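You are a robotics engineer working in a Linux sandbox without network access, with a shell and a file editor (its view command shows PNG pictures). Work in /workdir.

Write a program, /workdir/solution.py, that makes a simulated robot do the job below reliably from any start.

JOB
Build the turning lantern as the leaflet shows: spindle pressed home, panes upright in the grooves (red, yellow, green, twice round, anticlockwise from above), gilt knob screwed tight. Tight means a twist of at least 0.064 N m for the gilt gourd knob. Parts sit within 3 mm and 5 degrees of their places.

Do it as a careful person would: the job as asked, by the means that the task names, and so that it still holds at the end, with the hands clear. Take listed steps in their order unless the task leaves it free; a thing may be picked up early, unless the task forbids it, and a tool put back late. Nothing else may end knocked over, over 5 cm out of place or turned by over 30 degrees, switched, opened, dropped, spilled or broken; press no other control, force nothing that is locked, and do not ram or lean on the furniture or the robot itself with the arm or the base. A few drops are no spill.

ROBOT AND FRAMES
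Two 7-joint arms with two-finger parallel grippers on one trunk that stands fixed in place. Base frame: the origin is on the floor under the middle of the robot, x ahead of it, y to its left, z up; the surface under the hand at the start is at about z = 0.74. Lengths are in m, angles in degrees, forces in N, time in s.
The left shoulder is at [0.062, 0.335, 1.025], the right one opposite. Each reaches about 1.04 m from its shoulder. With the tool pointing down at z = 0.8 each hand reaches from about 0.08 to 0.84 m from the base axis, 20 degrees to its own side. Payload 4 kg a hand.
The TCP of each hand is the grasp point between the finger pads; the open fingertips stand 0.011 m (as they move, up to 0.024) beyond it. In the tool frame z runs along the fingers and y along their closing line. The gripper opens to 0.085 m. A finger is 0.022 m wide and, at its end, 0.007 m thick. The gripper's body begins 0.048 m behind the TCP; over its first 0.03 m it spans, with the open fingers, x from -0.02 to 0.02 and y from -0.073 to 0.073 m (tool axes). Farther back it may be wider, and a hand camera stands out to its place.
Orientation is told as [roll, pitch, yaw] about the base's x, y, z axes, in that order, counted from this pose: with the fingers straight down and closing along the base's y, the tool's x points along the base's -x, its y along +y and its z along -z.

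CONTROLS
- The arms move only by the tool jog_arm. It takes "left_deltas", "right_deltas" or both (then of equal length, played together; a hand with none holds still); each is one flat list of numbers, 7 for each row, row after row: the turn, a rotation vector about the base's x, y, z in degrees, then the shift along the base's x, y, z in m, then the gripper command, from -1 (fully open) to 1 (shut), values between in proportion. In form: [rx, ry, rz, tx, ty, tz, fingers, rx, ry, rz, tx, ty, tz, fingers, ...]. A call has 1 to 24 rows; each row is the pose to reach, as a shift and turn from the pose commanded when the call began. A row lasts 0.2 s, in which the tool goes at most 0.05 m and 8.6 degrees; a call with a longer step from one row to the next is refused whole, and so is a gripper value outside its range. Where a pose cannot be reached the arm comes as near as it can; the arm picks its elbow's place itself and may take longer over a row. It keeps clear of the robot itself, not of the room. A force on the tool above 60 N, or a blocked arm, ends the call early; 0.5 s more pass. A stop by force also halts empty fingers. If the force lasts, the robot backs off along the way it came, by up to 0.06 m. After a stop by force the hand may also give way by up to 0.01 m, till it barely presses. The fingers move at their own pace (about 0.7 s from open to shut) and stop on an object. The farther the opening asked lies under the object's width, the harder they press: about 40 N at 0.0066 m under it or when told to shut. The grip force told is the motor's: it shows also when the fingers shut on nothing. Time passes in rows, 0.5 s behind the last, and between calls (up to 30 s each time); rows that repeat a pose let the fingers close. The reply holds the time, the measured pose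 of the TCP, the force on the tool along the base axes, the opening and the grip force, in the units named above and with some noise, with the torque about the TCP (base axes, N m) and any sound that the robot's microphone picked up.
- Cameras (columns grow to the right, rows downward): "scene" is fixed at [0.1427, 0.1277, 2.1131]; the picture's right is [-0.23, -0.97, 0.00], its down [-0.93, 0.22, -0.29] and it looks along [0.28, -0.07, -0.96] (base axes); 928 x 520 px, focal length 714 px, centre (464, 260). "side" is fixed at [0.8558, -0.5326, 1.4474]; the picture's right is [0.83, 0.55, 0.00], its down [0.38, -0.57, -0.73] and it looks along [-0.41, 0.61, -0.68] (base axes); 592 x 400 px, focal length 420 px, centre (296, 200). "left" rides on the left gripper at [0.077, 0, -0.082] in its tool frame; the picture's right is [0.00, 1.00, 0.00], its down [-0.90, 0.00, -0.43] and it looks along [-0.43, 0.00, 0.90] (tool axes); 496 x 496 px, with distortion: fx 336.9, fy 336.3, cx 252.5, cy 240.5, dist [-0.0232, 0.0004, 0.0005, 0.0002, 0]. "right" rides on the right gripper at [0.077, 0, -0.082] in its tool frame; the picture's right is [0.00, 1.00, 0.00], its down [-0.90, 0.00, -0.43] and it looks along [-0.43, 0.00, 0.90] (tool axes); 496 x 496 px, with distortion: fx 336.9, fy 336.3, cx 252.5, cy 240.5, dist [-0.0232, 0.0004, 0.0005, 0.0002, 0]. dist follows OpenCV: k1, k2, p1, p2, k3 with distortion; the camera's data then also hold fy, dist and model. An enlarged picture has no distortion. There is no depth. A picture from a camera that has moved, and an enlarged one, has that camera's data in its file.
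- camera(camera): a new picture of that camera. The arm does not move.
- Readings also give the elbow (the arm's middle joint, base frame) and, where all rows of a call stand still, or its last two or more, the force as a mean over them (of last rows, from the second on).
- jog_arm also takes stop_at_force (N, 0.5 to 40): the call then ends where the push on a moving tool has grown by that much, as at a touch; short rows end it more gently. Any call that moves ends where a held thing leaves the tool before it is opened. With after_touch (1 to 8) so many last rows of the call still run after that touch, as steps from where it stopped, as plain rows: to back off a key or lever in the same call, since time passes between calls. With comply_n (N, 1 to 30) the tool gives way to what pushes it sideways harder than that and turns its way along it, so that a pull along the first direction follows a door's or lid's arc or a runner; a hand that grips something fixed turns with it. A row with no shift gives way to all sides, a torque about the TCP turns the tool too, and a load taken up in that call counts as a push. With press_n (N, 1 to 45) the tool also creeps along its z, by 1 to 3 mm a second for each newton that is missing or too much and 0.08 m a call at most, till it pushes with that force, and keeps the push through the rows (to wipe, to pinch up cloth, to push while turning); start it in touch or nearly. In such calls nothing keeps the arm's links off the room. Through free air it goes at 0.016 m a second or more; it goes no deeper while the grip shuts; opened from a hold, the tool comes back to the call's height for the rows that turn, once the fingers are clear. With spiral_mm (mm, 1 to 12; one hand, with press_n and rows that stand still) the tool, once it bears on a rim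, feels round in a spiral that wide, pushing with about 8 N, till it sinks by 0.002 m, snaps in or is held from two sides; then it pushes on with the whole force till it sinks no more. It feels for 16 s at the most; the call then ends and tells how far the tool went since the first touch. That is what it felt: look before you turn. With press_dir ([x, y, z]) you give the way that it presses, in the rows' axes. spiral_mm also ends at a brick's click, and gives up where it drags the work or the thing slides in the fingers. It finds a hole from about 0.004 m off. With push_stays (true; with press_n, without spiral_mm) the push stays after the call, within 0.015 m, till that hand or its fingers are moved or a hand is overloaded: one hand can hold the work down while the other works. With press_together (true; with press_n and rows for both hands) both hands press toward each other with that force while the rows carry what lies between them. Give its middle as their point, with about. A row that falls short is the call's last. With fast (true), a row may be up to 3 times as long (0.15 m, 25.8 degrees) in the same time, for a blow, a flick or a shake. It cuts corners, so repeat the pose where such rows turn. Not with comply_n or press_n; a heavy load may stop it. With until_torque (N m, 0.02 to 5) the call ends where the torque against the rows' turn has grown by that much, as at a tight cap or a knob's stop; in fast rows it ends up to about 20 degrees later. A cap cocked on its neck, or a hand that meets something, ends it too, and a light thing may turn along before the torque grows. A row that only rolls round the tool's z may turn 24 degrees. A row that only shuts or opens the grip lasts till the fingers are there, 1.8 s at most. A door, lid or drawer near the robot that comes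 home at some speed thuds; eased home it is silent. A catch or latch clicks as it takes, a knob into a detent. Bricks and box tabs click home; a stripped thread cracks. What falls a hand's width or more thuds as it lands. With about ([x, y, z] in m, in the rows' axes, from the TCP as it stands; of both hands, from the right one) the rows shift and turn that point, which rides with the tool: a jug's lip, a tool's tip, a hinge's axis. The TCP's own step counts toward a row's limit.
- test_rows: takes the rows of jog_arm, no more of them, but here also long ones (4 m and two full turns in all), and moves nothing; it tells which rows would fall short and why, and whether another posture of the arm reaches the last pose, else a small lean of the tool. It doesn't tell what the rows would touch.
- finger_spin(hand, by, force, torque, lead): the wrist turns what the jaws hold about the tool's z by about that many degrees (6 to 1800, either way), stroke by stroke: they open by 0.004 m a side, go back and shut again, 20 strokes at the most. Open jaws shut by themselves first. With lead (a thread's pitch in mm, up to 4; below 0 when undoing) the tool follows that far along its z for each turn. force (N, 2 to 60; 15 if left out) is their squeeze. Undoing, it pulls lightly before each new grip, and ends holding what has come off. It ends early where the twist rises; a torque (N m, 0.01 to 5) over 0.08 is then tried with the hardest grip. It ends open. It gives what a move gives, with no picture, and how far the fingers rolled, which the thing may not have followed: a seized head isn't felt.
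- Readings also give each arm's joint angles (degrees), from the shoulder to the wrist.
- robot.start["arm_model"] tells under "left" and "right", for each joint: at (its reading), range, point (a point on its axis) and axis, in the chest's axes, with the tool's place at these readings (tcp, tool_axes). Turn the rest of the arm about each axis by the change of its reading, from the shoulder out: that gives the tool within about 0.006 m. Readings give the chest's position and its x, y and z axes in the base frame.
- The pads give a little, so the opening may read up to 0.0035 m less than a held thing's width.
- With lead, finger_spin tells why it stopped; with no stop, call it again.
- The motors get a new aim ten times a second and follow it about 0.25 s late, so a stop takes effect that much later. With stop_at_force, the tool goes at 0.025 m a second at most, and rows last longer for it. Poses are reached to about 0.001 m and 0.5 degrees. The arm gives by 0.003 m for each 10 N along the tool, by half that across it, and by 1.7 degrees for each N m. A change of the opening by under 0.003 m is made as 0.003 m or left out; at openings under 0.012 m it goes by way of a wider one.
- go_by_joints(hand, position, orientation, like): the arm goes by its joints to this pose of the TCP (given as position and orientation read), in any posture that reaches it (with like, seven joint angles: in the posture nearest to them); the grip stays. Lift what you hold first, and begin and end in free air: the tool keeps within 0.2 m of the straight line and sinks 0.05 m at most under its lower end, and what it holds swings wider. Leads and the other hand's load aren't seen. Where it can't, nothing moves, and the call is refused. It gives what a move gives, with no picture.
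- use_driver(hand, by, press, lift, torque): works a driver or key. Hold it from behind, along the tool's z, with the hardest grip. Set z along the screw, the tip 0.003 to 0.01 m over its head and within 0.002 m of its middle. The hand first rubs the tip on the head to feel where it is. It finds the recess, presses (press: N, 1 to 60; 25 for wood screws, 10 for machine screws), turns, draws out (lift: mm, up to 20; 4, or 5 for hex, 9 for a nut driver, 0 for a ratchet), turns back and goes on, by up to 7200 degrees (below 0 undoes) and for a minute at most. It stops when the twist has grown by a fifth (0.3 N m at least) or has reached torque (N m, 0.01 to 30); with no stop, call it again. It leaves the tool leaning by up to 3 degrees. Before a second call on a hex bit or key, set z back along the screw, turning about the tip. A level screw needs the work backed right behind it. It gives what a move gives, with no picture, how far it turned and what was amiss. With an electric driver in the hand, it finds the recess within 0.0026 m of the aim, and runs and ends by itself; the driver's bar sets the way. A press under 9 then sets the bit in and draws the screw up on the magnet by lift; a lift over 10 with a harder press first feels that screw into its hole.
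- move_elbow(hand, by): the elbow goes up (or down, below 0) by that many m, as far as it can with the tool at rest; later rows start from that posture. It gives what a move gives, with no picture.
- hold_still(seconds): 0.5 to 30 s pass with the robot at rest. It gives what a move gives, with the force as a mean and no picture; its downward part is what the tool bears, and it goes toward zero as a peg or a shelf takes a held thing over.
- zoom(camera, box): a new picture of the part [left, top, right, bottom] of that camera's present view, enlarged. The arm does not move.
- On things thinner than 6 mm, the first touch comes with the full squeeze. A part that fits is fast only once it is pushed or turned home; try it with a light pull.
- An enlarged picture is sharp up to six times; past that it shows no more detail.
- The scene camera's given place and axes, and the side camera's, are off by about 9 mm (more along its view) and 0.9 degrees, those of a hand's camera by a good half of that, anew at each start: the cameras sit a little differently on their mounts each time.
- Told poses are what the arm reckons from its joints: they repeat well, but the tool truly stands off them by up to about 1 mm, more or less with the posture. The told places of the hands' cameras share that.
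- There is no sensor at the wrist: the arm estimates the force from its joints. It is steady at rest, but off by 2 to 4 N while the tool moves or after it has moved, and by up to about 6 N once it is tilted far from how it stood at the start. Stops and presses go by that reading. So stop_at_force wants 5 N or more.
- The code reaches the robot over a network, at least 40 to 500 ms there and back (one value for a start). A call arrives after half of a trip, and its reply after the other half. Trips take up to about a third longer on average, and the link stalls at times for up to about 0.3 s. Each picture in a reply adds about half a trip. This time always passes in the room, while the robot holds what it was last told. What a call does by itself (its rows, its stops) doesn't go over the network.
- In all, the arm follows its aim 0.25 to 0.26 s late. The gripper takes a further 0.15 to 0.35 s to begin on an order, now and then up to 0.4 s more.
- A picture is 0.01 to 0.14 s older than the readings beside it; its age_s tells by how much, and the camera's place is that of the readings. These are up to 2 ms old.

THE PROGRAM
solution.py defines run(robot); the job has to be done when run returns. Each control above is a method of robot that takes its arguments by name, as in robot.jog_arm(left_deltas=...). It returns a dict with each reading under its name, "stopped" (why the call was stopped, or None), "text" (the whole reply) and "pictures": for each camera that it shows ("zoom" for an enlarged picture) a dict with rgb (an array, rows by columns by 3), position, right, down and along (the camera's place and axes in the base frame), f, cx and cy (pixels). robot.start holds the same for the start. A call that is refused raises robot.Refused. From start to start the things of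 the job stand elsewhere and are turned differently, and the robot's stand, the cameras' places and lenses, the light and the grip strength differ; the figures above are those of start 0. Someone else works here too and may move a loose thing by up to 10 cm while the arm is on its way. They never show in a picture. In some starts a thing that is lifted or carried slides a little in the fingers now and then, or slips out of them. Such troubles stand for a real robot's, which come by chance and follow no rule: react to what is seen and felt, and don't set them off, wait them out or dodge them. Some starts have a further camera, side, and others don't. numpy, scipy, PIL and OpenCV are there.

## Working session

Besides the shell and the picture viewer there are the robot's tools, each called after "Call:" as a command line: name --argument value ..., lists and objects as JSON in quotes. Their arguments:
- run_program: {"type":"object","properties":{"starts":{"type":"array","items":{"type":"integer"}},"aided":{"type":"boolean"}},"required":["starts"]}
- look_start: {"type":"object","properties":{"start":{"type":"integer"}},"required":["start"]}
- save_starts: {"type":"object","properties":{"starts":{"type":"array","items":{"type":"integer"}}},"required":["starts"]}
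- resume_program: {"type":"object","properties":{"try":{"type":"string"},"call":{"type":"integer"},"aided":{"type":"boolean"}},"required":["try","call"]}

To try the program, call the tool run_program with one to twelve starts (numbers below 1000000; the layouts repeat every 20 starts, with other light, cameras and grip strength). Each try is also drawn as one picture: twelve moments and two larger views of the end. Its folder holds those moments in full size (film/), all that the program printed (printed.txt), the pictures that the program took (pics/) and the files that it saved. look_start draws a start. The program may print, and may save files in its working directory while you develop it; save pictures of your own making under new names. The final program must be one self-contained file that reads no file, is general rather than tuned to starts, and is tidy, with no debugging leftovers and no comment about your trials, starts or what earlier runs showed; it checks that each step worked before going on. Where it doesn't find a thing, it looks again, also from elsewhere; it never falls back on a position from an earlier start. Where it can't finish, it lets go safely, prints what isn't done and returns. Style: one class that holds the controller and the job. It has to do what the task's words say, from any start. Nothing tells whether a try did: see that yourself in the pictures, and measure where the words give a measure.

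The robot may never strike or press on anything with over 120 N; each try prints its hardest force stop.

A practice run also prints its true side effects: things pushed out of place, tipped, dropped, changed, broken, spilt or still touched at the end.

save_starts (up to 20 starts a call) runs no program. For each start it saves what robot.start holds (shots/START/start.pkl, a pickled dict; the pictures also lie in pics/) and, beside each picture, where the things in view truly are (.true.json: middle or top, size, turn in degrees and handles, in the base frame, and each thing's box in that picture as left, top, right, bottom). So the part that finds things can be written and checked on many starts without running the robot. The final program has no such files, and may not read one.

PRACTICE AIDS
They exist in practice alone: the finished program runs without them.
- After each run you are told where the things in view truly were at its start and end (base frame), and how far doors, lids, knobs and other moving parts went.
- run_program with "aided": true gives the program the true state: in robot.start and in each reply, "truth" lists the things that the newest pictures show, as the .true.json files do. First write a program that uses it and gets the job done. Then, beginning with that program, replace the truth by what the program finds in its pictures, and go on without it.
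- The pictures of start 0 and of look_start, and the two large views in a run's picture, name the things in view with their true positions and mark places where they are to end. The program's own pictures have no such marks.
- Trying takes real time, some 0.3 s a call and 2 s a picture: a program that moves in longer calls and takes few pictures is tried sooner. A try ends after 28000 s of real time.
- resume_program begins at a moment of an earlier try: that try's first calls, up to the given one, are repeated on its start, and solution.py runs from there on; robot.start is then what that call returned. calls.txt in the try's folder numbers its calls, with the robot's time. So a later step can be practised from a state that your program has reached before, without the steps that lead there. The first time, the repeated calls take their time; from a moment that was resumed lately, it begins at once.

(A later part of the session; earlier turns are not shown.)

```bash
cd /workdir && cat src/a_geometry.py
```

```text
"""Builds the turning lantern with two arms.

Every part has a small model of convex pieces. Colour maps tell roughly where a part is; the
model's edges are then fitted to enlarged hand-camera pictures: on the table, in the fingers
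and in the lantern. Lengths are in m (the models' in mm), angles in degrees. A hand's frame has
its origin at the TCP, z up along the fingers, y along their closing line and the camera at -x.
"""
from types import SimpleNamespace as Record

import cv2
import numpy as np
from scipy.ndimage import map_coordinates
from scipy.optimize import least_squares
from scipy.spatial import ConvexHull
from scipy.spatial.transform import Rotation

MM = 1e-3
TABLE = 0.74
UP = np.array([0.0, 0.0, 1.0])


# ---------------------------------------------------------------- poses

def pose(xyz=(0, 0, 0), rpy=(0, 0, 0)):
    """A 4 x 4 pose from a position and [roll, pitch, yaw]."""
    frame = np.eye(4)
    frame[:3, :3] = Rotation.from_euler("xyz", rpy, degrees=True).as_matrix()
    frame[:3, 3] = xyz
    return frame


def shift(x=0.0, y=0.0, z=0.0):
    return pose((x, y, z))


def spin(yaw):
    return pose(rpy=(0, 0, yaw))


def twist(step):
    """Poses from rows of [shift, rotation vector in degrees]."""
    step = np.asarray(step, float)
    frames = np.zeros(step.shape[:-1] + (4, 4))
    frames[..., :3, :3] = Rotation.from_rotvec(step[..., 3:], degrees=True).as_matrix()
    frames[..., :3, 3] = step[..., :3]
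    frames[..., 3, 3] = 1
    return frames


def inv(frame):
    return np.linalg.inv(frame)


def apply(frame, points):
    return np.asarray(points) @ frame[:3, :3].T + frame[:3, 3]


def unit(vectors):
    return vectors / np.maximum(np.linalg.norm(vectors, axis=-1, keepdims=True), 1e-12)


def turn_of(frame):
    """The rotation vector of a pose, in degrees."""
    return Rotation.from_matrix(frame[:3, :3]).as_rotvec(degrees=True)


def yaw_of(frame):
    return np.degrees(np.arctan2(frame[1, 0] - frame[0, 1], frame[0, 0] + frame[1, 1]))


def lean_of(frame):
    return np.degrees(np.arccos(np.clip(frame[2, 2], -1, 1)))


def level(frame):
    return pose(frame[:3, 3], (0, 0, yaw_of(frame)))


def grounded(frame):
    """A pose set level on the table."""
    return pose((*frame[:2, 3], TABLE), (0, 0, yaw_of(frame)))


def apart(a, b):
    """The distance of two poses, seen from above."""
    return float(np.linalg.norm(a[:2, 3] - b[:2, 3]))


# ---------------------------------------------------------------- models of the parts

def block(x, y, z, turn=0.0):
    return apply(spin(turn), [(i, j, k) for i in x for j in y for k in z])


def lathe(profile, sides=32, at=(0, 0), turn=0.0):
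    """The corners of a round piece from its (radius, height) profile."""
    angles = np.radians(turn + np.arange(sides) * 360 / sides)
    return np.array([(at[0] + r * np.cos(a), at[1] + r * np.sin(a), z)
                     for r, z in profile for a in angles])


def model(pieces, loops=(), covers=()):
    """A model from convex pieces, closed lines on upward faces, and pieces that only hide."""
    hulls = [ConvexHull(np.asarray(corners, float) * MM) for corners in list(pieces) + list(covers)]
    planes = [np.unique(hull.equations.round(7), axis=0) for hull in hulls]
    edges = np.array([[*hull.points[np.delete(hull.simplices[face], k)],
                       hull.equations[face, :3], hull.equations[other, :3]]
                      for hull in hulls[:len(pieces)] for face, others in enumerate(hull.neighbors)
                      for k, other in enumerate(others) if other > face]).reshape(-1, 4, 3)
    a, b, n1, n2 = edges.transpose(1, 0, 2)
    keep = (n1 * n2).sum(1) < 0.99999
    for out, back in ((n1, n2), (n2, n1)):
        inward = -unit(back - out * (out * back).sum(1, keepdims=True))
        beside = (a + b) / 2 + 0.05 * MM * (out + inward)
        for piece in planes:
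            keep &= (beside @ piece[:, :3].T + piece[:, 3]).max(1) > 0
    lines = [[a, b, UP, -UP] for loop in loops
             for a, b in zip(np.asarray(loop) * MM, np.roll(loop, 1, axis=0) * MM)]
    return Record(planes=planes, corners=[hull.points[hull.vertices] for hull in hulls],
                  edges=np.concatenate([edges[keep], np.reshape(lines, (-1, 4, 3))]))


def joined(parts):
    """One model from (model, pose) pairs."""
    planes, corners, edges = [], [], []
    for shape, frame in parts:
        planes += [p @ inv(frame) for p in shape.planes]
        corners += [apply(frame, c) for c in shape.corners]
        edges.append(shape.edges @ frame[:3, :3].T)
        edges[-1][:, :2] += frame[:3, 3]
    return Record(planes=planes, corners=corners, edges=np.concatenate(edges))


def bevelled(shape):
    """The model with more planes at its edges and corners, so that they tell distances well."""
    ways = unit(block(*[(-1, 0, 1)] * 3)[np.arange(27) != 13])
    planes = [np.vstack([planes, np.column_stack([ways, -(corners @ ways.T).max(0)])])
              for planes, corners in zip(shape.planes, shape.corners)]
    return Record(planes=planes, corners=shape.corners)


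def polar(radius, angle):
    return radius * np.cos(np.radians(angle)), radius * np.sin(np.radians(angle))


def post_pieces():
    """Tenon, core, red bead, pin and the four fins that form the grooves."""
    pieces = [np.vstack([block((-2.8, 2.8), (-4.8, 4.8), (0,)), block((-4, 4), (-6, 6), (2.4, 20))]),
              lathe([(5.25, 20), (5.25, 130)], 12), lathe([(3, 20.6), (3, 129.4)], 16, (3.7, 0)),
              lathe([(3.6, 130), (3.6, 139), (1, 145.1)], 16)]
    for groove in (120, -120):
        for side in (1, -1):
            pieces.append(np.vstack([block((2, 11.1), (1.92 * side, 4.65 * side), (20, 125.8), groove),
                                     block((2, 11.1), (3.4 * side, 4.65 * side), (130,), groove)]))
    return pieces


def pane_model():
    """A pane is mostly seen edge on, so that its short edges have to count several times."""
    shape = model([block((-31.8, 31.8), (-1.45, 1.45), (0, 108))])
    short = np.linalg.norm(shape.edges[:, 0] - shape.edges[:, 1], axis=1) < 5 * MM
    shape.edges = np.concatenate([shape.edges] + [shape.edges[short]] * 5)
    return shape


def finger_reach(opening):
    """How far the fingertips stand beyond the TCP at this opening."""
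    return 0.0242 - 0.05715 * (1 - np.sqrt(1 - ((opening - 0.012) / 0.1143) ** 2))


def fingers(opening):
    """What the fingers hide, in the hand's frame."""
    half, tip = opening / 2 / MM, -finger_reach(opening) / MM
    covers = []
    for turn in (0, 180):
        covers += [block((-12, 12), (half - 0.2, half + 8.5), (tip - 1, tip + 39), turn),
                   block((-9, 9), (half + 7, half + 15), (tip + 4, tip + 45), turn),
                   block((-21, 21), (min(half, 12) - 0.5, 75), (tip + 38, 70), turn)]
    return model([], covers=covers)


CORNERS = [30 + 60 * k for k in range(6)]
RING_TOPS = [lathe([(r, 21)], 48, polar(30, a)) for a in (0, 120, 240) for r in (19.3, 21.6)]
BUSH_TOP = [lathe([(r, 30)], 24) for r in (4.3, 7.95)]
MOUTHS = [apply(spin(a), [(70.6, -6.35, 36), (79.4, -6.35, 36), (79.4, 6.35, 36), (70.6, 6.35, 36)])
          for a in CORNERS]
WALLS = ([block((60.3, 69.5), (-30, 30), (14, 35.6), a + 30) for a in CORNERS]
         + [block((65.7, 84.4), (-11.4, 11.4), (14, 36), a) for a in CORNERS])
BUSH = lathe([(7.95, 14), (7.95, 30)], 24)
PLATE = lathe([(102, 0.5), (102, 11.5), (98.3, 14.7)], 6, turn=30)
SHAPES = {
    "base": model([PLATE] + WALLS, RING_TOPS + BUSH_TOP + MOUTHS, [BUSH]),
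    "marks": model([], RING_TOPS + BUSH_TOP + MOUTHS, WALLS + [BUSH]),
    "tea light": model([lathe([(18, 0.3), (18, 17.6), (17.6, 18)], 48),
                        lathe([(3, 18), (4.5, 22), (4.3, 26), (2.5, 31.5), (0.5, 35)], 16)]),
    "spindle": model([lathe([(2.2, 0), (3, 2), (3, 13)]), lathe([(7, 13), (7, 28.5), (6.5, 29)]),
                      lathe([(3, 29), (3, 85), (1, 89)])]),
    "wheel": model([lathe([(9.4, 34), (9.4, 56.7)]), lathe([(40.2, 0.3), (40.2, 36)], 64)],
                   [lathe([(39, 36.05)], 64)]),
    "post": model(post_pieces()),
    "pane": pane_model(),
    "roof": model([block((59.3, 72.4), (-30, 30), (0.3, 7.4), a + 30) for a in CORNERS]
                  + [lathe([(12.5, 0.3), (12.5, 8.2)], 24, polar(75.06, a)) for a in CORNERS]
                  + [lathe([(12.6, 20), (12.6, 44)]), lathe([(2.9, 44), (2.9, 53), (2.2, 54)], 16)],
                  [lathe([(4.15, 8.25)], 16, polar(75.06, a)) for a in CORNERS]),
    "knob": model([lathe([(11, 0), (13.9, 4.8), (13.9, 13.1), (7.2, 19.1)], 28),
                   lathe([(7.2, 19.1), (8.8, 24.7), (5.55, 31.1), (0.5, 36.3)], 28)]),
    "post rack": model([block((-50.3, 50.3), (-80, 125), (0.5, 25))]),
    "pane rack": model([block((-71.5, 71.5), (-95.5, 95.5), (0.5, 22))]),
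    "leaflet": model([[(x, y, z) for x, z in ((0, 0), (149, 257), (190, 0)) for y in (-212, 212)]]),
}

# Simpler and slightly larger models, to keep clear of.
BULKS = dict(SHAPES, **{
    "base": model([PLATE, BUSH] + WALLS),
    "tea light": model([lathe([(18.5, 0), (18.5, 18)], 12), lathe([(5, 18), (4, 35)], 6)]),
    "spindle": model([lathe([(7.5, 0), (7.5, 29), (3, 89)], 8)]),
    "wheel": model([lathe([(41, 0), (41, 38)], 16), lathe([(10, 38), (10, 57)], 8)]),
    "post": model([block((-9, 7), (-12, 12), (0, 145))]),
    "pane": model([block((-32, 32), (-4, 4), (0, 108))]),
    "roof": model([lathe([(106, 0), (112, 24), (25, 26)], 6, turn=30), lathe([(13, 20), (13, 54)], 8)]),
    "knob": model([lathe([(14, 0), (14, 14), (8, 30), (2, 37)], 8)]),
})
BULKS = {kind: bevelled(shape) for kind, shape in BULKS.items()}

# Places in the racks (the rows nearest to the robot first) and in the lantern.
POST_SLOTS = [pose((x * MM, y * MM, 6 * MM), (0, 0, -90)) for x in (-30, 30) for y in (-55, 0, 55)]
SPINDLE_SLOT = shift(0, 105 * MM, 12 * MM)
PANE_SLOTS = [pose((x * MM, y * MM, 4 * MM), (0, 0, 90)) for x in (-55, 0, 55) for y in (48, -48)]
SEATS = {
    "tea light": [spin(a) @ shift(30 * MM, 0, 15 * MM) for a in (0, 120, 240)],
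    "spindle": [shift(0, 0, 15.7 * MM)],
    "wheel": [shift(0, 0, 60 * MM)],
    "post": [spin(a) @ shift(75.06 * MM, 0, 16 * MM) for a in CORNERS],
    "pane": [spin(a + 30) @ shift(65 * MM, 0, 35.6 * MM) @ spin(90) for a in CORNERS],
    "roof": [shift(0, 0, 146 * MM)],
    "knob": [shift(0, 0, 190 * MM)],
}


# ---------------------------------------------------------------- fitting models to pictures

def project(view, points):
    local = apply(inv(view.frame), points)
    return view.centre + view.f * local[..., :2] / np.maximum(local[..., 2:], 1e-3)


def hidden(points, eye, shape, frame):
    """Which points the pieces of a model hide from the eye."""
    back = inv(frame)
    points, eye = apply(back, points), apply(back, eye)
    length = np.linalg.norm(eye - points, axis=1)
    result = np.zeros(len(points), bool)
    for planes in shape.planes:
        start = points @ planes[:, :3].T + planes[:, 3] + 0.06 * MM
        slope = planes[:, :3] @ eye + planes[:, 3] + 0.06 * MM - start
        cut = -start / np.where(np.abs(slope) < 1e-12, 1e-12, slope)
        enter = np.where(slope <= -1e-12, cut, 0).max(axis=1, initial=0)
        leave = np.where(slope > -1e-12, cut, 1).min(axis=1, initial=1)
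        result |= (leave - enter) * length > 0.2 * MM
    return result


def outline(view, shape, frame, others=(), count=500):
    """Points along the model's edges that a view shows, with their directions and weights."""
    a, b, n1, n2 = shape.edges.transpose(1, 0, 2)
    sight = apply(inv(frame), view.frame[:3, 3]) - (a + b) / 2
    front1, front2 = (n1 * sight).sum(1) > 0, (n2 * sight).sum(1) > 0
    rim = front1 != front2
    keep = rim | (front1 & front2 & ((n1 * n2).sum(1) < 0.75))
    a, b, weight = a[keep], b[keep], np.where(rim[keep], 1.0, 0.6)
    span = np.linalg.norm(project(view, apply(frame, a)) - project(view, apply(frame, b)), axis=1)
    marks = np.concatenate([[0], np.cumsum(np.minimum(span, 1500))])
    along = np.arange(0.5, marks[-1], max(2.0, marks[-1] / (4 * count)))
    edge = np.searchsorted(marks, along) - 1
    share = (along - marks[edge]) / (marks[edge + 1] - marks[edge])
    points = a[edge] + (b - a)[edge] * share[:, None]
    world = apply(frame, points)
    pixels = project(view, world)
    size = np.array(view.rgb.shape[1::-1])
    seen = np.flatnonzero(((pixels > 3) & (pixels < size - 4)).all(1))
    for cover, place in [(shape, frame), *others, *view.covers]:
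        seen = seen[~hidden(world[seen], view.frame[:3, 3], cover, place)]
    seen = seen[np.linspace(0, len(seen) - 1, min(count, len(seen))).astype(int)]
    return points[seen], unit(b - a)[edge[seen]], weight[edge[seen]]


def normals(view, frame, points, directions):
    """The pixels of edge points, and the edges' normals in the picture."""
    pixels = project(view, apply(frame, points))
    along = unit(project(view, apply(frame, points + 1e-4 * directions)) - pixels)
    return pixels, along[:, ::-1] * (-1, 1)


def gradients(view):
    """The colour gradients of a picture, and the size of one that counts as an edge."""
    if "gradients" not in view.cache:
        smooth = cv2.GaussianBlur(np.sqrt(view.rgb.astype(np.float32) + 10) * 22, (0, 0), 0.9)
        gx, gy = cv2.Sobel(smooth, -1, 1, 0) / 8, cv2.Sobel(smooth, -1, 0, 1) / 8
        grain = np.percentile(np.sqrt((gx ** 2 + gy ** 2).sum(2)), 40)
        view.cache["gradients"] = gx, gy, 2.5 + 2 * grain
    return view.cache["gradients"]


def edge_map(view, blur):
    """Edge strength for eight directions, spread over some pixels."""
    if "edges" not in view.cache:
        gx, gy, floor = gradients(view)
        xx, xy, yy = (gx * gx).sum(2), (gx * gy).sum(2), (gy * gy).sum(2)
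        angle = 0.5 * np.arctan2(2 * xy, xx - yy)
        strength = (xx + yy) / (xx + yy + floor ** 2)
        view.cache["edges"] = [(strength * np.cos(angle - k * np.pi / 8) ** 24).astype(np.float32)
                               for k in range(8)]
    radius = int(2 ** round(np.log2(np.clip(blur, 1, 32))))
    if radius not in view.cache:
        disc = cv2.getStructuringElement(cv2.MORPH_RECT, (2 * (radius // 2) + 1,) * 2)
        view.cache[radius] = np.stack([
            cv2.GaussianBlur(cv2.dilate(cv2.blur(layer, (3, 3)), disc), (0, 0), 0.7 * radius)
            for layer in view.cache["edges"]])
    return view.cache[radius]


def nearest_edges(view, pixels, across, reach):
    """For each point, the offset and the strength of the best edge along its normal."""
    gx, gy, floor = gradients(view)
    offsets = np.arange(-reach - 1, reach + 1.01, 0.5)
    grid = (pixels[:, None] + across[:, None] * offsets[:, None]).astype(np.float32)
    sx, sy = (cv2.remap(g, grid[..., 0], grid[..., 1], cv2.INTER_CUBIC) for g in (gx, gy))
    nx, ny = across[:, 0, None, None], across[:, 1, None, None]
    power = np.linalg.norm(sx * nx + sy * ny, axis=2)
    square = power > 1.8 * np.linalg.norm(sy * nx - sx * ny, axis=2)
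    before, here, after = power[:, :-2], power[:, 1:-1], power[:, 2:]
    strength = here ** 2 / (here ** 2 + floor ** 2) * (here >= before) * (here > after) * square[:, 1:-1]
    best = (strength * np.exp(-(offsets[1:-1] / reach) ** 2)).argmax(1)
    rows = np.arange(len(best))
    before, here, after = before[rows, best], here[rows, best], after[rows, best]
    fraction = 0.5 * (before - after) / np.minimum(before - 2 * here + after, -1e-6)
    return offsets[best + 1] + 0.5 * np.clip(fraction, -1, 1), strength[rows, best]


def search(view, shape, frame, spread, axes, others):
    """A few promising steps from a guessed pose, by ever finer sampling of the edge maps."""
    points, directions, weight = outline(view, shape, frame, others, 200)
    if len(points) < 12:
        return np.zeros((1, 6))
    random = np.random.default_rng(1)
    local, toward = inv(axes) @ frame, inv(view.frame) @ axes
    points = apply(local, points)
    directions = directions @ local[:3, :3].T

    def pictured(steps, where):
        frames = toward @ twist(steps)
        seen = where @ frames[:, :3, :3].transpose(0, 2, 1) + frames[:, None, :3, 3]
        return view.centre + view.f * seen[..., :2] / np.maximum(seen[..., 2:], 1e-3)

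    moved = np.linalg.norm(pictured(np.diag(spread), points) - pictured(np.zeros((1, 6)), points), axis=2)
    pixels_per_spread = np.maximum(moved.mean(1), 1e-6)
    blur = 1.0
    while np.prod(np.maximum(1, pixels_per_spread / blur)) > 700:
        blur *= 2
    steps = random.uniform(-1, 1, (2500, 6)) * spread
    steps[0] = 0
    size = np.array(view.rgb.shape[1::-1]) - 1
    while True:
        pixels = pictured(steps, points)
        along = pictured(steps, points + 1e-4 * directions) - pixels
        bins = np.round(np.arctan2(along[..., 0], -along[..., 1]) * 8 / np.pi).astype(int) % 8
        at = np.clip(np.round(pixels), 0, size).astype(int)
        score = edge_map(view, blur)[bins, at[..., 1], at[..., 0]] @ weight / weight.sum()
        order = np.argsort(-score * (1 - 0.02 * ((steps / np.maximum(spread, 1e-9)) ** 2).mean(1)))
        picked, room = [], np.ones(len(steps), bool)
        for index in order[:600]:
            if room[index] and len(picked) < (4 if blur <= 1 else 12):
                picked.append(index)
                room &= np.abs(pixels[:, ::10] - pixels[index, ::10]).max(2).mean(1) > 1.5 * blur
        if blur <= 1:
            return steps[picked]
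        jitter = np.minimum(spread, 1.3 * blur * spread / pixels_per_spread)
        steps = np.vstack([steps[picked], np.repeat(steps[picked], 1500 // len(picked), axis=0)])
        steps[len(picked):] += random.normal(0, 0.6, (len(steps) - len(picked), 6)) * jitter
        steps = np.clip(steps, -1.2 * spread, 1.2 * spread)
        blur /= 2


def matches(view, frame, samples, reach):
    """Edge points of a model with the places, normals and weights of the edges found for them."""
    points, directions, weight = samples
    pixels, across = normals(view, frame, points, directions)
    offset, strength = nearest_edges(view, pixels, across, reach)
    return Record(points=points, pixels=pixels + across * offset[:, None], across=across,
                  weight=weight * strength, offset=offset, full=weight.sum())


def misfit(view, frame, match):
    return ((project(view, apply(frame, match.points)) - match.pixels) * match.across).sum(1)


def refine(views, shape, frame, spread, axes, others, step):
    """Draws a model onto the nearest edges; gives its pose and the share of edges that agree."""
    free, local = np.flatnonzero(spread), inv(axes) @ frame
    step, used = step.copy(), []
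    for stage, reach in enumerate((3.0, 3.0, 2.5, 2.0, 2.0, 2.0)):
        place = axes @ twist(step) @ local
        if stage % 3 == 0:
            used = [(view, outline(view, shape, place, others)) for view in views]
            used = [(view, samples) for view, samples in used if len(samples[0]) >= 12]
        if not used:
            return Record(pose=place, support=0.0, step=step, shown=0)
        found = [(view, matches(view, place, samples, reach)) for view, samples in used]

        def errors(at):
            return np.concatenate([misfit(view, axes @ twist(at) @ local, m) for view, m in found])

        error = errors(step)
        weight = np.concatenate([m.weight / m.full for _, m in found])
        support = float(weight @ np.exp(-(error / 1.5) ** 2) / len(found))
        if len(free):
            slope = np.stack([(errors(step + 1e-3 * spread * np.eye(6)[k]) - error) / 1e-3 for k in free], 1)
            weight = 150 * weight / (1 + (error / (0.4 * reach)) ** 2)
            prior = 6 * np.eye(len(free))
            step[free] -= spread[free] * np.linalg.solve(
                slope.T @ (slope * weight[:, None]) + prior,
                slope.T @ (error * weight) + prior @ (step[free] / spread[free]))
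    return Record(pose=axes @ twist(step) @ local, support=support, step=step,
                  shown=sum(len(m.points) for _, m in found))


def fit(views, shape, frame, spread, axes=None, others=()):
    """Fits a model near a guessed pose.

    spread says how far it may be off along and about the given axes (its own, if there are
    none), in mm and degrees; others are the (model, pose) pairs that may hide it.
    """
    spread = np.array(spread, float) * (MM, MM, MM, 1, 1, 1)
    axes = frame if axes is None else axes
    starts = search(views[0], shape, frame, spread, axes, others) if spread.any() else np.zeros((1, 6))
    fits = [refine(views, shape, frame, spread, axes, others, step) for step in starts]
    return max(fits, key=lambda f: f.support - 0.01 * ((f.step / np.maximum(spread, 1e-9)) ** 2).sum())
```

```bash
cd /workdir && cat src/b_colour.py src/c_arm.py
```

```text
# ---------------------------------------------------------------- finding things by colour

def ramp(values, low, high):
    return np.clip((values - low) / (high - low), 0, 1).astype(np.float32)


def ground(centre, half, step, height=0.0):
    """A level grid of points round a place, rows along x and columns along y."""
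    x, y = (np.arange(c - h, c + h, step) for c, h in zip(centre, np.broadcast_to(half, 2)))
    return np.stack(np.meshgrid(x, y, [TABLE + height], indexing="ij"), -1)[:, :, 0]


def sampled(view, picture, points):
    pixels = np.clip(project(view, points), -9, 2000).astype(np.float32)
    return cv2.remap(picture, pixels[..., 0], pixels[..., 1], cv2.INTER_LINEAR)


def chroma(view):
    """log(R / B), log(R / G) and log(G) of each pixel."""
    red, green, blue = cv2.split(np.log(cv2.GaussianBlur(view.rgb.astype(np.float32), (0, 0), 0.7) + 8))
    return np.dstack([red - blue, red - green, green])


def table_tint(view, known=None):
    """The colour of the table in a view: the bluest that is common, or the nearest to a known one."""
    if known is None:
        values = sampled(view, chroma(view), ground((0.55, 0), (0.2, 0.55), 0.005)).reshape(-1, 3)
    else:
        values = chroma(view)[::4, ::4].reshape(-1, 3)
    values = values[(values[:, 2] > 4.4) & (np.abs(values[:, 0] - values[:, 1]) < 0.25) & (values[:, 1] > -0.45)]
    if len(values) > 300:
        bluest = np.percentile(values[:, 0], 5) if known is None else known[0]
        values = values[np.abs(values[:, 0] - bluest) < 0.13]
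    return np.median(values, axis=0) if len(values) > 300 else known


def colour_map(view, name):
    """How well each pixel fits a colour's name, from 0 to 1; "seen" leaves out the fingers."""
    if "seen" not in view.cache:
        warmth, redness, light = cv2.split(chroma(view) - view.tint.astype(np.float32))
        yellowness = warmth - redness
        seen = np.ones(light.shape, np.uint8)
        for shape, frame in view.covers:
            for corners in shape.corners:
                if apply(inv(view.frame) @ frame, corners)[:, 2].min() > 0.005:
                    pixels = np.clip(project(view, apply(frame, corners)), -5000, 5000)
                    cv2.fillConvexPoly(seen, cv2.convexHull(pixels.astype(np.int32)), 0)
        green = ramp(-redness, 0.15, 0.4) * ramp(yellowness, 0.1, 0.3)
        table = ramp(warmth, 0.2, 0.1) * (1 - green) * ramp(light, -1.3, -0.9)
        lit = ramp(light, -2.2, -1.6)
        maps = {"seen": 1.0, "table": table, "solid": 1 - table, "green": green,
                "red": ramp(redness - 0.75 * yellowness, 0.12, 0.3),
                "warm": ramp(yellowness, 0.25, 0.45) * ramp(yellowness - 0.6 * redness, 0, 0.15) * (1 - green) * lit,
                "white": (1 - table) * ramp(light, -0.3, -0.05) * ramp(warmth, 0.8, 0.55)}
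        maps["coloured"] = np.clip(maps["red"] + maps["warm"] + green, 0, 1)
        maps["not green"] = 1 - cv2.dilate(green, np.ones((7, 7), np.uint8))
        view.cache.update({key: (layer * seen).astype(np.float32) for key, layer in maps.items()})
    return view.cache[name]


def disc(radius, sides=24, turn=0.0):
    return lathe([(radius, 0)], sides, turn=turn)


def hexagon(radius):
    return disc(radius, 6, 30)


def box(x, y, margin=0.0):
    return block((x[0] - margin, x[1] + margin), (y[0] - margin, y[1] + margin), (0,))


def patches(height, yaws, *regions):
    """A colour template at a height: (colour, outline, hole, the share of that colour that is enough)."""
    return Record(height=height * MM, yaws=yaws, regions=regions)


def rack_patches(x, y, *more):
    return patches(23, range(-50, 51, 4), ("coloured", box(x, y, -3), box(x, y, -16), 1),
                   ("warm", box(x, y), None, 0.45), ("table", box(x, y, 16), box(x, y, 4), 0.9), *more)


PEAR = np.vstack([box((-11, 6), (-16, 16)), box((17,) * 2, (-11, 11)), box((30,) * 2, (-2, 2))])
TEMPLATES = {
    "base": patches(15, range(0, 60, 4), ("solid", hexagon(99), None, 1), ("red", hexagon(99), None, 0.4),
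                    ("solid", hexagon(99), hexagon(88), 1), ("table", hexagon(120), hexagon(107), 0.9)),
    "roof": patches(6, range(0, 60, 4), ("solid", hexagon(82), hexagon(70), 1),
                    ("red", hexagon(82), hexagon(70), 0.4), ("table", hexagon(62), hexagon(35), 0.6),
                    ("table", hexagon(108), hexagon(94), 0.8)),
    "post rack": rack_patches((-50, 50), (-80, 125), *[("not green", box((-70, 70), (-80, 125)), None, 1)] * 2),
    "pane rack": rack_patches((-71, 71), (-95, 95)),
    "wheel": patches(38, [0], ("solid", disc(37), None, 1), ("warm", disc(37), disc(14), 0.55),
                     ("solid", disc(38), disc(28), 1), ("table", disc(58), disc(46), 0.85)),
    "tea light": patches(16, [0], ("white", disc(16), disc(6), 0.85), ("solid", disc(16), None, 1),
                         ("table", disc(32), disc(23), 0.9)),
    "knob": patches(13, [0], ("warm", disc(11), None, 0.8), ("table", disc(34), disc(25), 0.95)),
    "lying knob": patches(13, range(0, 360, 12), ("warm", box((-9, 4), (-11, 11)), None, 0.9),
                          ("warm", box((4, 22), (-5, 5)), None, 0.9),
                          ("table", box((-22, 36), (-22, 22)), PEAR, 0.95)),
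    "leaflet": patches(0, range(-24, 25, 2), ("white", box((3, 20), (-200, 200)), None, 0.7),
                       ("solid", box((3, 20), (-205, 205)), None, 1),
                       ("table", box((-20, -3), (-200, 200)), None, 0.9),
                       ("table", box((0, 20), (-250, 250)), box((-9, 30), (-220, 220)), 0.9)),
}

# The ways a part may rest: its template, its pose in the template's frame, and how far off that may be.
KNOB_LYING = pose((-9 * MM, 0, 14.5 * MM), (0, 90, 0))
RESTING = {
    "tea light": [("tea light", np.eye(4), (5, 5, 0, 0, 0, 0))],
    "wheel": [("wheel", np.eye(4), (9, 9, 0, 0, 0, 0))],
    "roof": [("roof", np.eye(4), (6, 6, 0, 0, 0, 4))],
    "knob": [("lying knob", KNOB_LYING, (5, 5, 0, 0, 0, 15)),
             ("knob", np.eye(4), (6, 6, 0, 0, 0, 0))],
}


def stencil(outline_mm, hole, yaw, step):
    """A kernel that averages over a turned outline, less its hole."""
    half = int(np.linalg.norm(outline_mm, axis=1).max() * MM / step) + 2
    kernel = np.zeros((2 * half + 1,) * 2, np.uint8)
    for corners, value in ((outline_mm, 1), (hole, 0)):
        if corners is not None:
            cells = (apply(spin(yaw), corners)[:, 1::-1] * MM / step + half) * 16
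            cv2.fillConvexPoly(kernel, cv2.convexHull(cells.round().astype(np.int32)), value, shift=4)
    return kernel.astype(np.float32) / max(kernel.sum(), 1)


def spot(view, kind, centre=(0.55, 0), half=(0.42, 0.68), step=0.003, count=4):
    """The places near a centre that look most like a thing, as (score, pose), the best first."""
    template = TEMPLATES[kind]
    points = ground(centre, half, step, template.height)
    layers = {name: sampled(view, colour_map(view, name), points)
              for name in {"seen"} | {region[0] for region in template.regions}}
    scores = np.ones((len(template.yaws),) + points.shape[:2], np.float32)
    for score, yaw in zip(scores, template.yaws):
        for name, outline_mm, hole, enough in template.regions:
            kernel = stencil(outline_mm, hole, yaw, step)
            share, seen = (cv2.filter2D(layers[key], -1, kernel, borderType=cv2.BORDER_CONSTANT)
                           for key in (name, "seen"))
            share = (share + 0.6 * enough * (1 - seen)) / enough
            score *= np.minimum(share, 0.95 + 0.05 * share * enough) * ramp(seen, 0.2, 0.5)
    best, found = scores.max(0), []
    size = np.linalg.norm(template.regions[0][1], axis=1).max() * MM
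    for _ in range(count):
        cell = np.unravel_index(cv2.GaussianBlur(best, (0, 0), 0.7).argmax(), best.shape)
        yaw = template.yaws[scores[:, cell[0], cell[1]].argmax()]
        found.append((float(best[cell]), pose((*points[cell][:2], TABLE), (0, 0, yaw))))
        best[np.linalg.norm(points - points[cell], axis=2) < size + 0.018] = 0
    return sorted(found, key=lambda item: -item[0])


def table_outline(view):
    """The corners of the table's top, as far as a view shows it."""
    points = ground((0.55, 0), (0.45, 0.7), 0.005)
    top = cv2.morphologyEx((sampled(view, colour_map(view, "table"), points) > 0.6).astype(np.uint8),
                           cv2.MORPH_OPEN, np.ones((7, 7), np.uint8))
    _, labels, sizes, _ = cv2.connectedComponentsWithStats(top)
    if len(sizes) < 2:
        return None
    return ConvexHull(points[labels == 1 + sizes[1:, cv2.CC_STAT_AREA].argmax()][:, :2]).equations


def pane_colour(view, frame):
    """The colour of a pane, from the edges of its frame that a view shows."""
    rim = [(x, 0, 108) for x in range(-30, 31, 2)] + [(x, 0, z) for x in (-32, 32) for z in range(30, 107, 2)]
    points = apply(frame, np.array(rim) * MM)
    points = points[~hidden(points, view.frame[:3, 3], SHAPES["pane"], frame)]
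    votes = [sampled(view, colour_map(view, name), points[None]).mean() for name in ("red", "warm", "green")]
    return ("red", "yellow", "green")[int(np.argmax(votes))]


# ---------------------------------------------------------------- the arm and its grips

CAMERA = np.eye(4)
CAMERA[:3] = [[0, 0.90259, 0.43051, -0.077], [1, 0, 0, 0], [0, 0.43051, -0.90259, 0.082]]
UPPER_ARM, FOREARM, WRIST = 0.4208, 0.3143, 0.3095
REACH = 0.729
ALL_ROUND = range(0, 360, 15)


def grasp(depth, width, opening, turns, frames=(np.eye(4),)):
    """How a part is taken: the fingertips' height on it, its width there, the opening to come
    with, the turns that leave the part the same, and the hand's ways of standing on it."""
    height = shift(0, 0, depth * MM + finger_reach(width * MM))
    return Record(hands=[frame @ height for frame in frames], width=width * MM, opening=opening * MM,
                  turns=turns)


GRASPS = {
    "tea light": grasp(9.5, 36, 52, ALL_ROUND),
    "spindle": grasp(29.7, 6, 26, ALL_ROUND),
    "wheel": grasp(40, 19, 38, ALL_ROUND),
    "post": grasp(102, 14.7, 30, [0], [shift(-2.1 * MM) @ spin(90), shift(-2.1 * MM) @ spin(-90)]),
    "pane": grasp(58, 3, 18, [0, 180]),
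    "roof": grasp(29.5, 25, 42, range(0, 360, 60), [spin(30)]),
    "knob": grasp(3, 27.8, 44, ALL_ROUND),
    "base": grasp(21, 10.1, 24, range(0, 360, 60), [shift(65 * MM) @ spin(yaw) for yaw in (90, -90)]),
    "lying knob": grasp(0, 27.8, 44, [0], [inv(KNOB_LYING) @ pose((lean / 12 * MM, 0, 8.8 * MM), (0, lean, 0))
                                           @ spin(yaw) for lean in (30, 15, 0, -15, -30) for yaw in (180, 0)]),
}
# With this grip the hand can hold the knob on the table both lying and standing.
TIPPING_GRIP = GRASPS["lying knob"].hands[0]


def grasp_for(part):
    lying = part.kind == "knob" and lean_of(where(part)) > 45
    return GRASPS["lying knob" if lying else part.kind]


def all_hands(plan):
    return [spin(turn) @ hand for hand in plan.hands for turn in plan.turns]


def where(thing):
    """The pose of a thing that stands on the table, sits in another or is held."""
    return thing.local if thing.parent is None else where(thing.parent) @ thing.local


def raised(frame, height):
    return shift(0, 0, height) @ frame


def coordinates(frame):
    """A hand's pose as position, lean (a level rotation vector) and yaw."""
    yaw = yaw_of(frame)
    return np.array([*frame[:3, 3], *turn_of(frame @ spin(-yaw))[:2], yaw])


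def frames_of(rows):
    frames = twist(np.column_stack([rows[:, :5], np.zeros(len(rows))]))
    return frames @ twist(np.column_stack([np.zeros((len(rows), 5)), rows[:, 5]]))


def in_steps(corners, step, turn=7.5):
    """Rows of coordinates that lead from the first corner through the others."""
    rows = []
    for a, b in zip(corners, corners[1:]):
        count = max(np.linalg.norm(b[:3] - a[:3]) / step, np.linalg.norm(b[3:] - a[3:]) / turn, 1)
        rows += list(np.linspace(a, b, int(np.ceil(count)) + 1)[1:])
    return np.array(rows)


def posture(arm, frames):
    """The arm's stretch, its wrist's bend and its wrist's roll at these poses, with the elbow up."""
    line = frames[:, :3, 3] + WRIST * frames[:, :3, 2] - arm.shoulder
    stretch = np.linalg.norm(line, axis=1)
    hinge = unit(np.cross(UP, line))
    dip = np.arccos(np.clip((stretch ** 2 + FOREARM ** 2 - UPPER_ARM ** 2) / (2 * stretch * FOREARM), -1, 1))
    forearm = unit(line) * np.cos(dip)[:, None] + np.cross(hinge, unit(line)) * np.sin(dip)[:, None]
    axis = np.cross(forearm, -frames[:, :3, 2])
    bend = np.arctan2(np.linalg.norm(axis, axis=1), -(forearm * frames[:, :3, 2]).sum(1))
    bend = np.where((unit(axis) * hinge).sum(1) < -0.6, -bend, bend)
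    roll = np.arctan2(-(axis * frames[:, :3, 0]).sum(1), -(axis * frames[:, :3, 1]).sum(1))
    return stretch, np.degrees(bend), np.degrees(roll)


def within_reach(arm, frames):
    """The poses, drawn level towards the shoulder as far as the arm is too short for them."""
    frames = frames.copy()
    line = frames[:, :3, 3] + WRIST * frames[:, :3, 2] - arm.shoulder
    room = np.sqrt(np.maximum(REACH ** 2 - line[:, 2] ** 2, 0.01))
    excess = np.maximum(np.linalg.norm(line[:, :2], axis=1) - room, 0)
    frames[:, :2, 3] -= unit(line[:, :2]) * excess[:, None]
    return frames


def hand_spheres(opening):
    """Spheres (x, y, z, radius) that fill the fingers, the gripper, its camera and the wrist."""
    half, tip = opening / 2 / MM, -finger_reach(opening) / MM
    side = [(x, half + 4, tip + 4, 4) for x in (-7, 7)]
    side += [(x, half + 8, tip + z, 8) for x in (-3, 3) for z in (14, 28)]
    side += [(0, half / 2 + 28, 36, 15), (0, 53, 64, 20), (0, 25, 70, 22)]
    middle = [(0, 0, z, 46) for z in (120, 160, 200, 250)] + [(-77, y, 98, 20) for y in (-10, 10)]
    return np.array(side + [(x, -y, z, r) for x, y, z, r in side] + middle
                    + [(-50, 0, 120, 25), (0, 0, 310, 65)]) * MM


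def part_points(kind):
    """Points on a part: its corners and those halfway to its middle."""
    points = [np.vstack([c, (c + c.mean(0)) / 2, c.mean(0)]) for c in BULKS[kind].corners]
    return np.vstack(points)


def gaps(points, radii, things):
    """For each set of spheres, the least gap to these things."""
    gap = np.full(len(points), 1.0)
    for thing in things:
        local = apply(inv(where(thing)), points)
        for planes in BULKS[thing.kind].planes:
            gap = np.minimum(gap, ((local @ planes[:, :3].T + planes[:, 3]).max(2) - radii).min(1))
    return gap


def placed(frames, points):
    return points @ frames[:, :3, :3].transpose(0, 2, 1) + frames[:, None, :3, 3]
```

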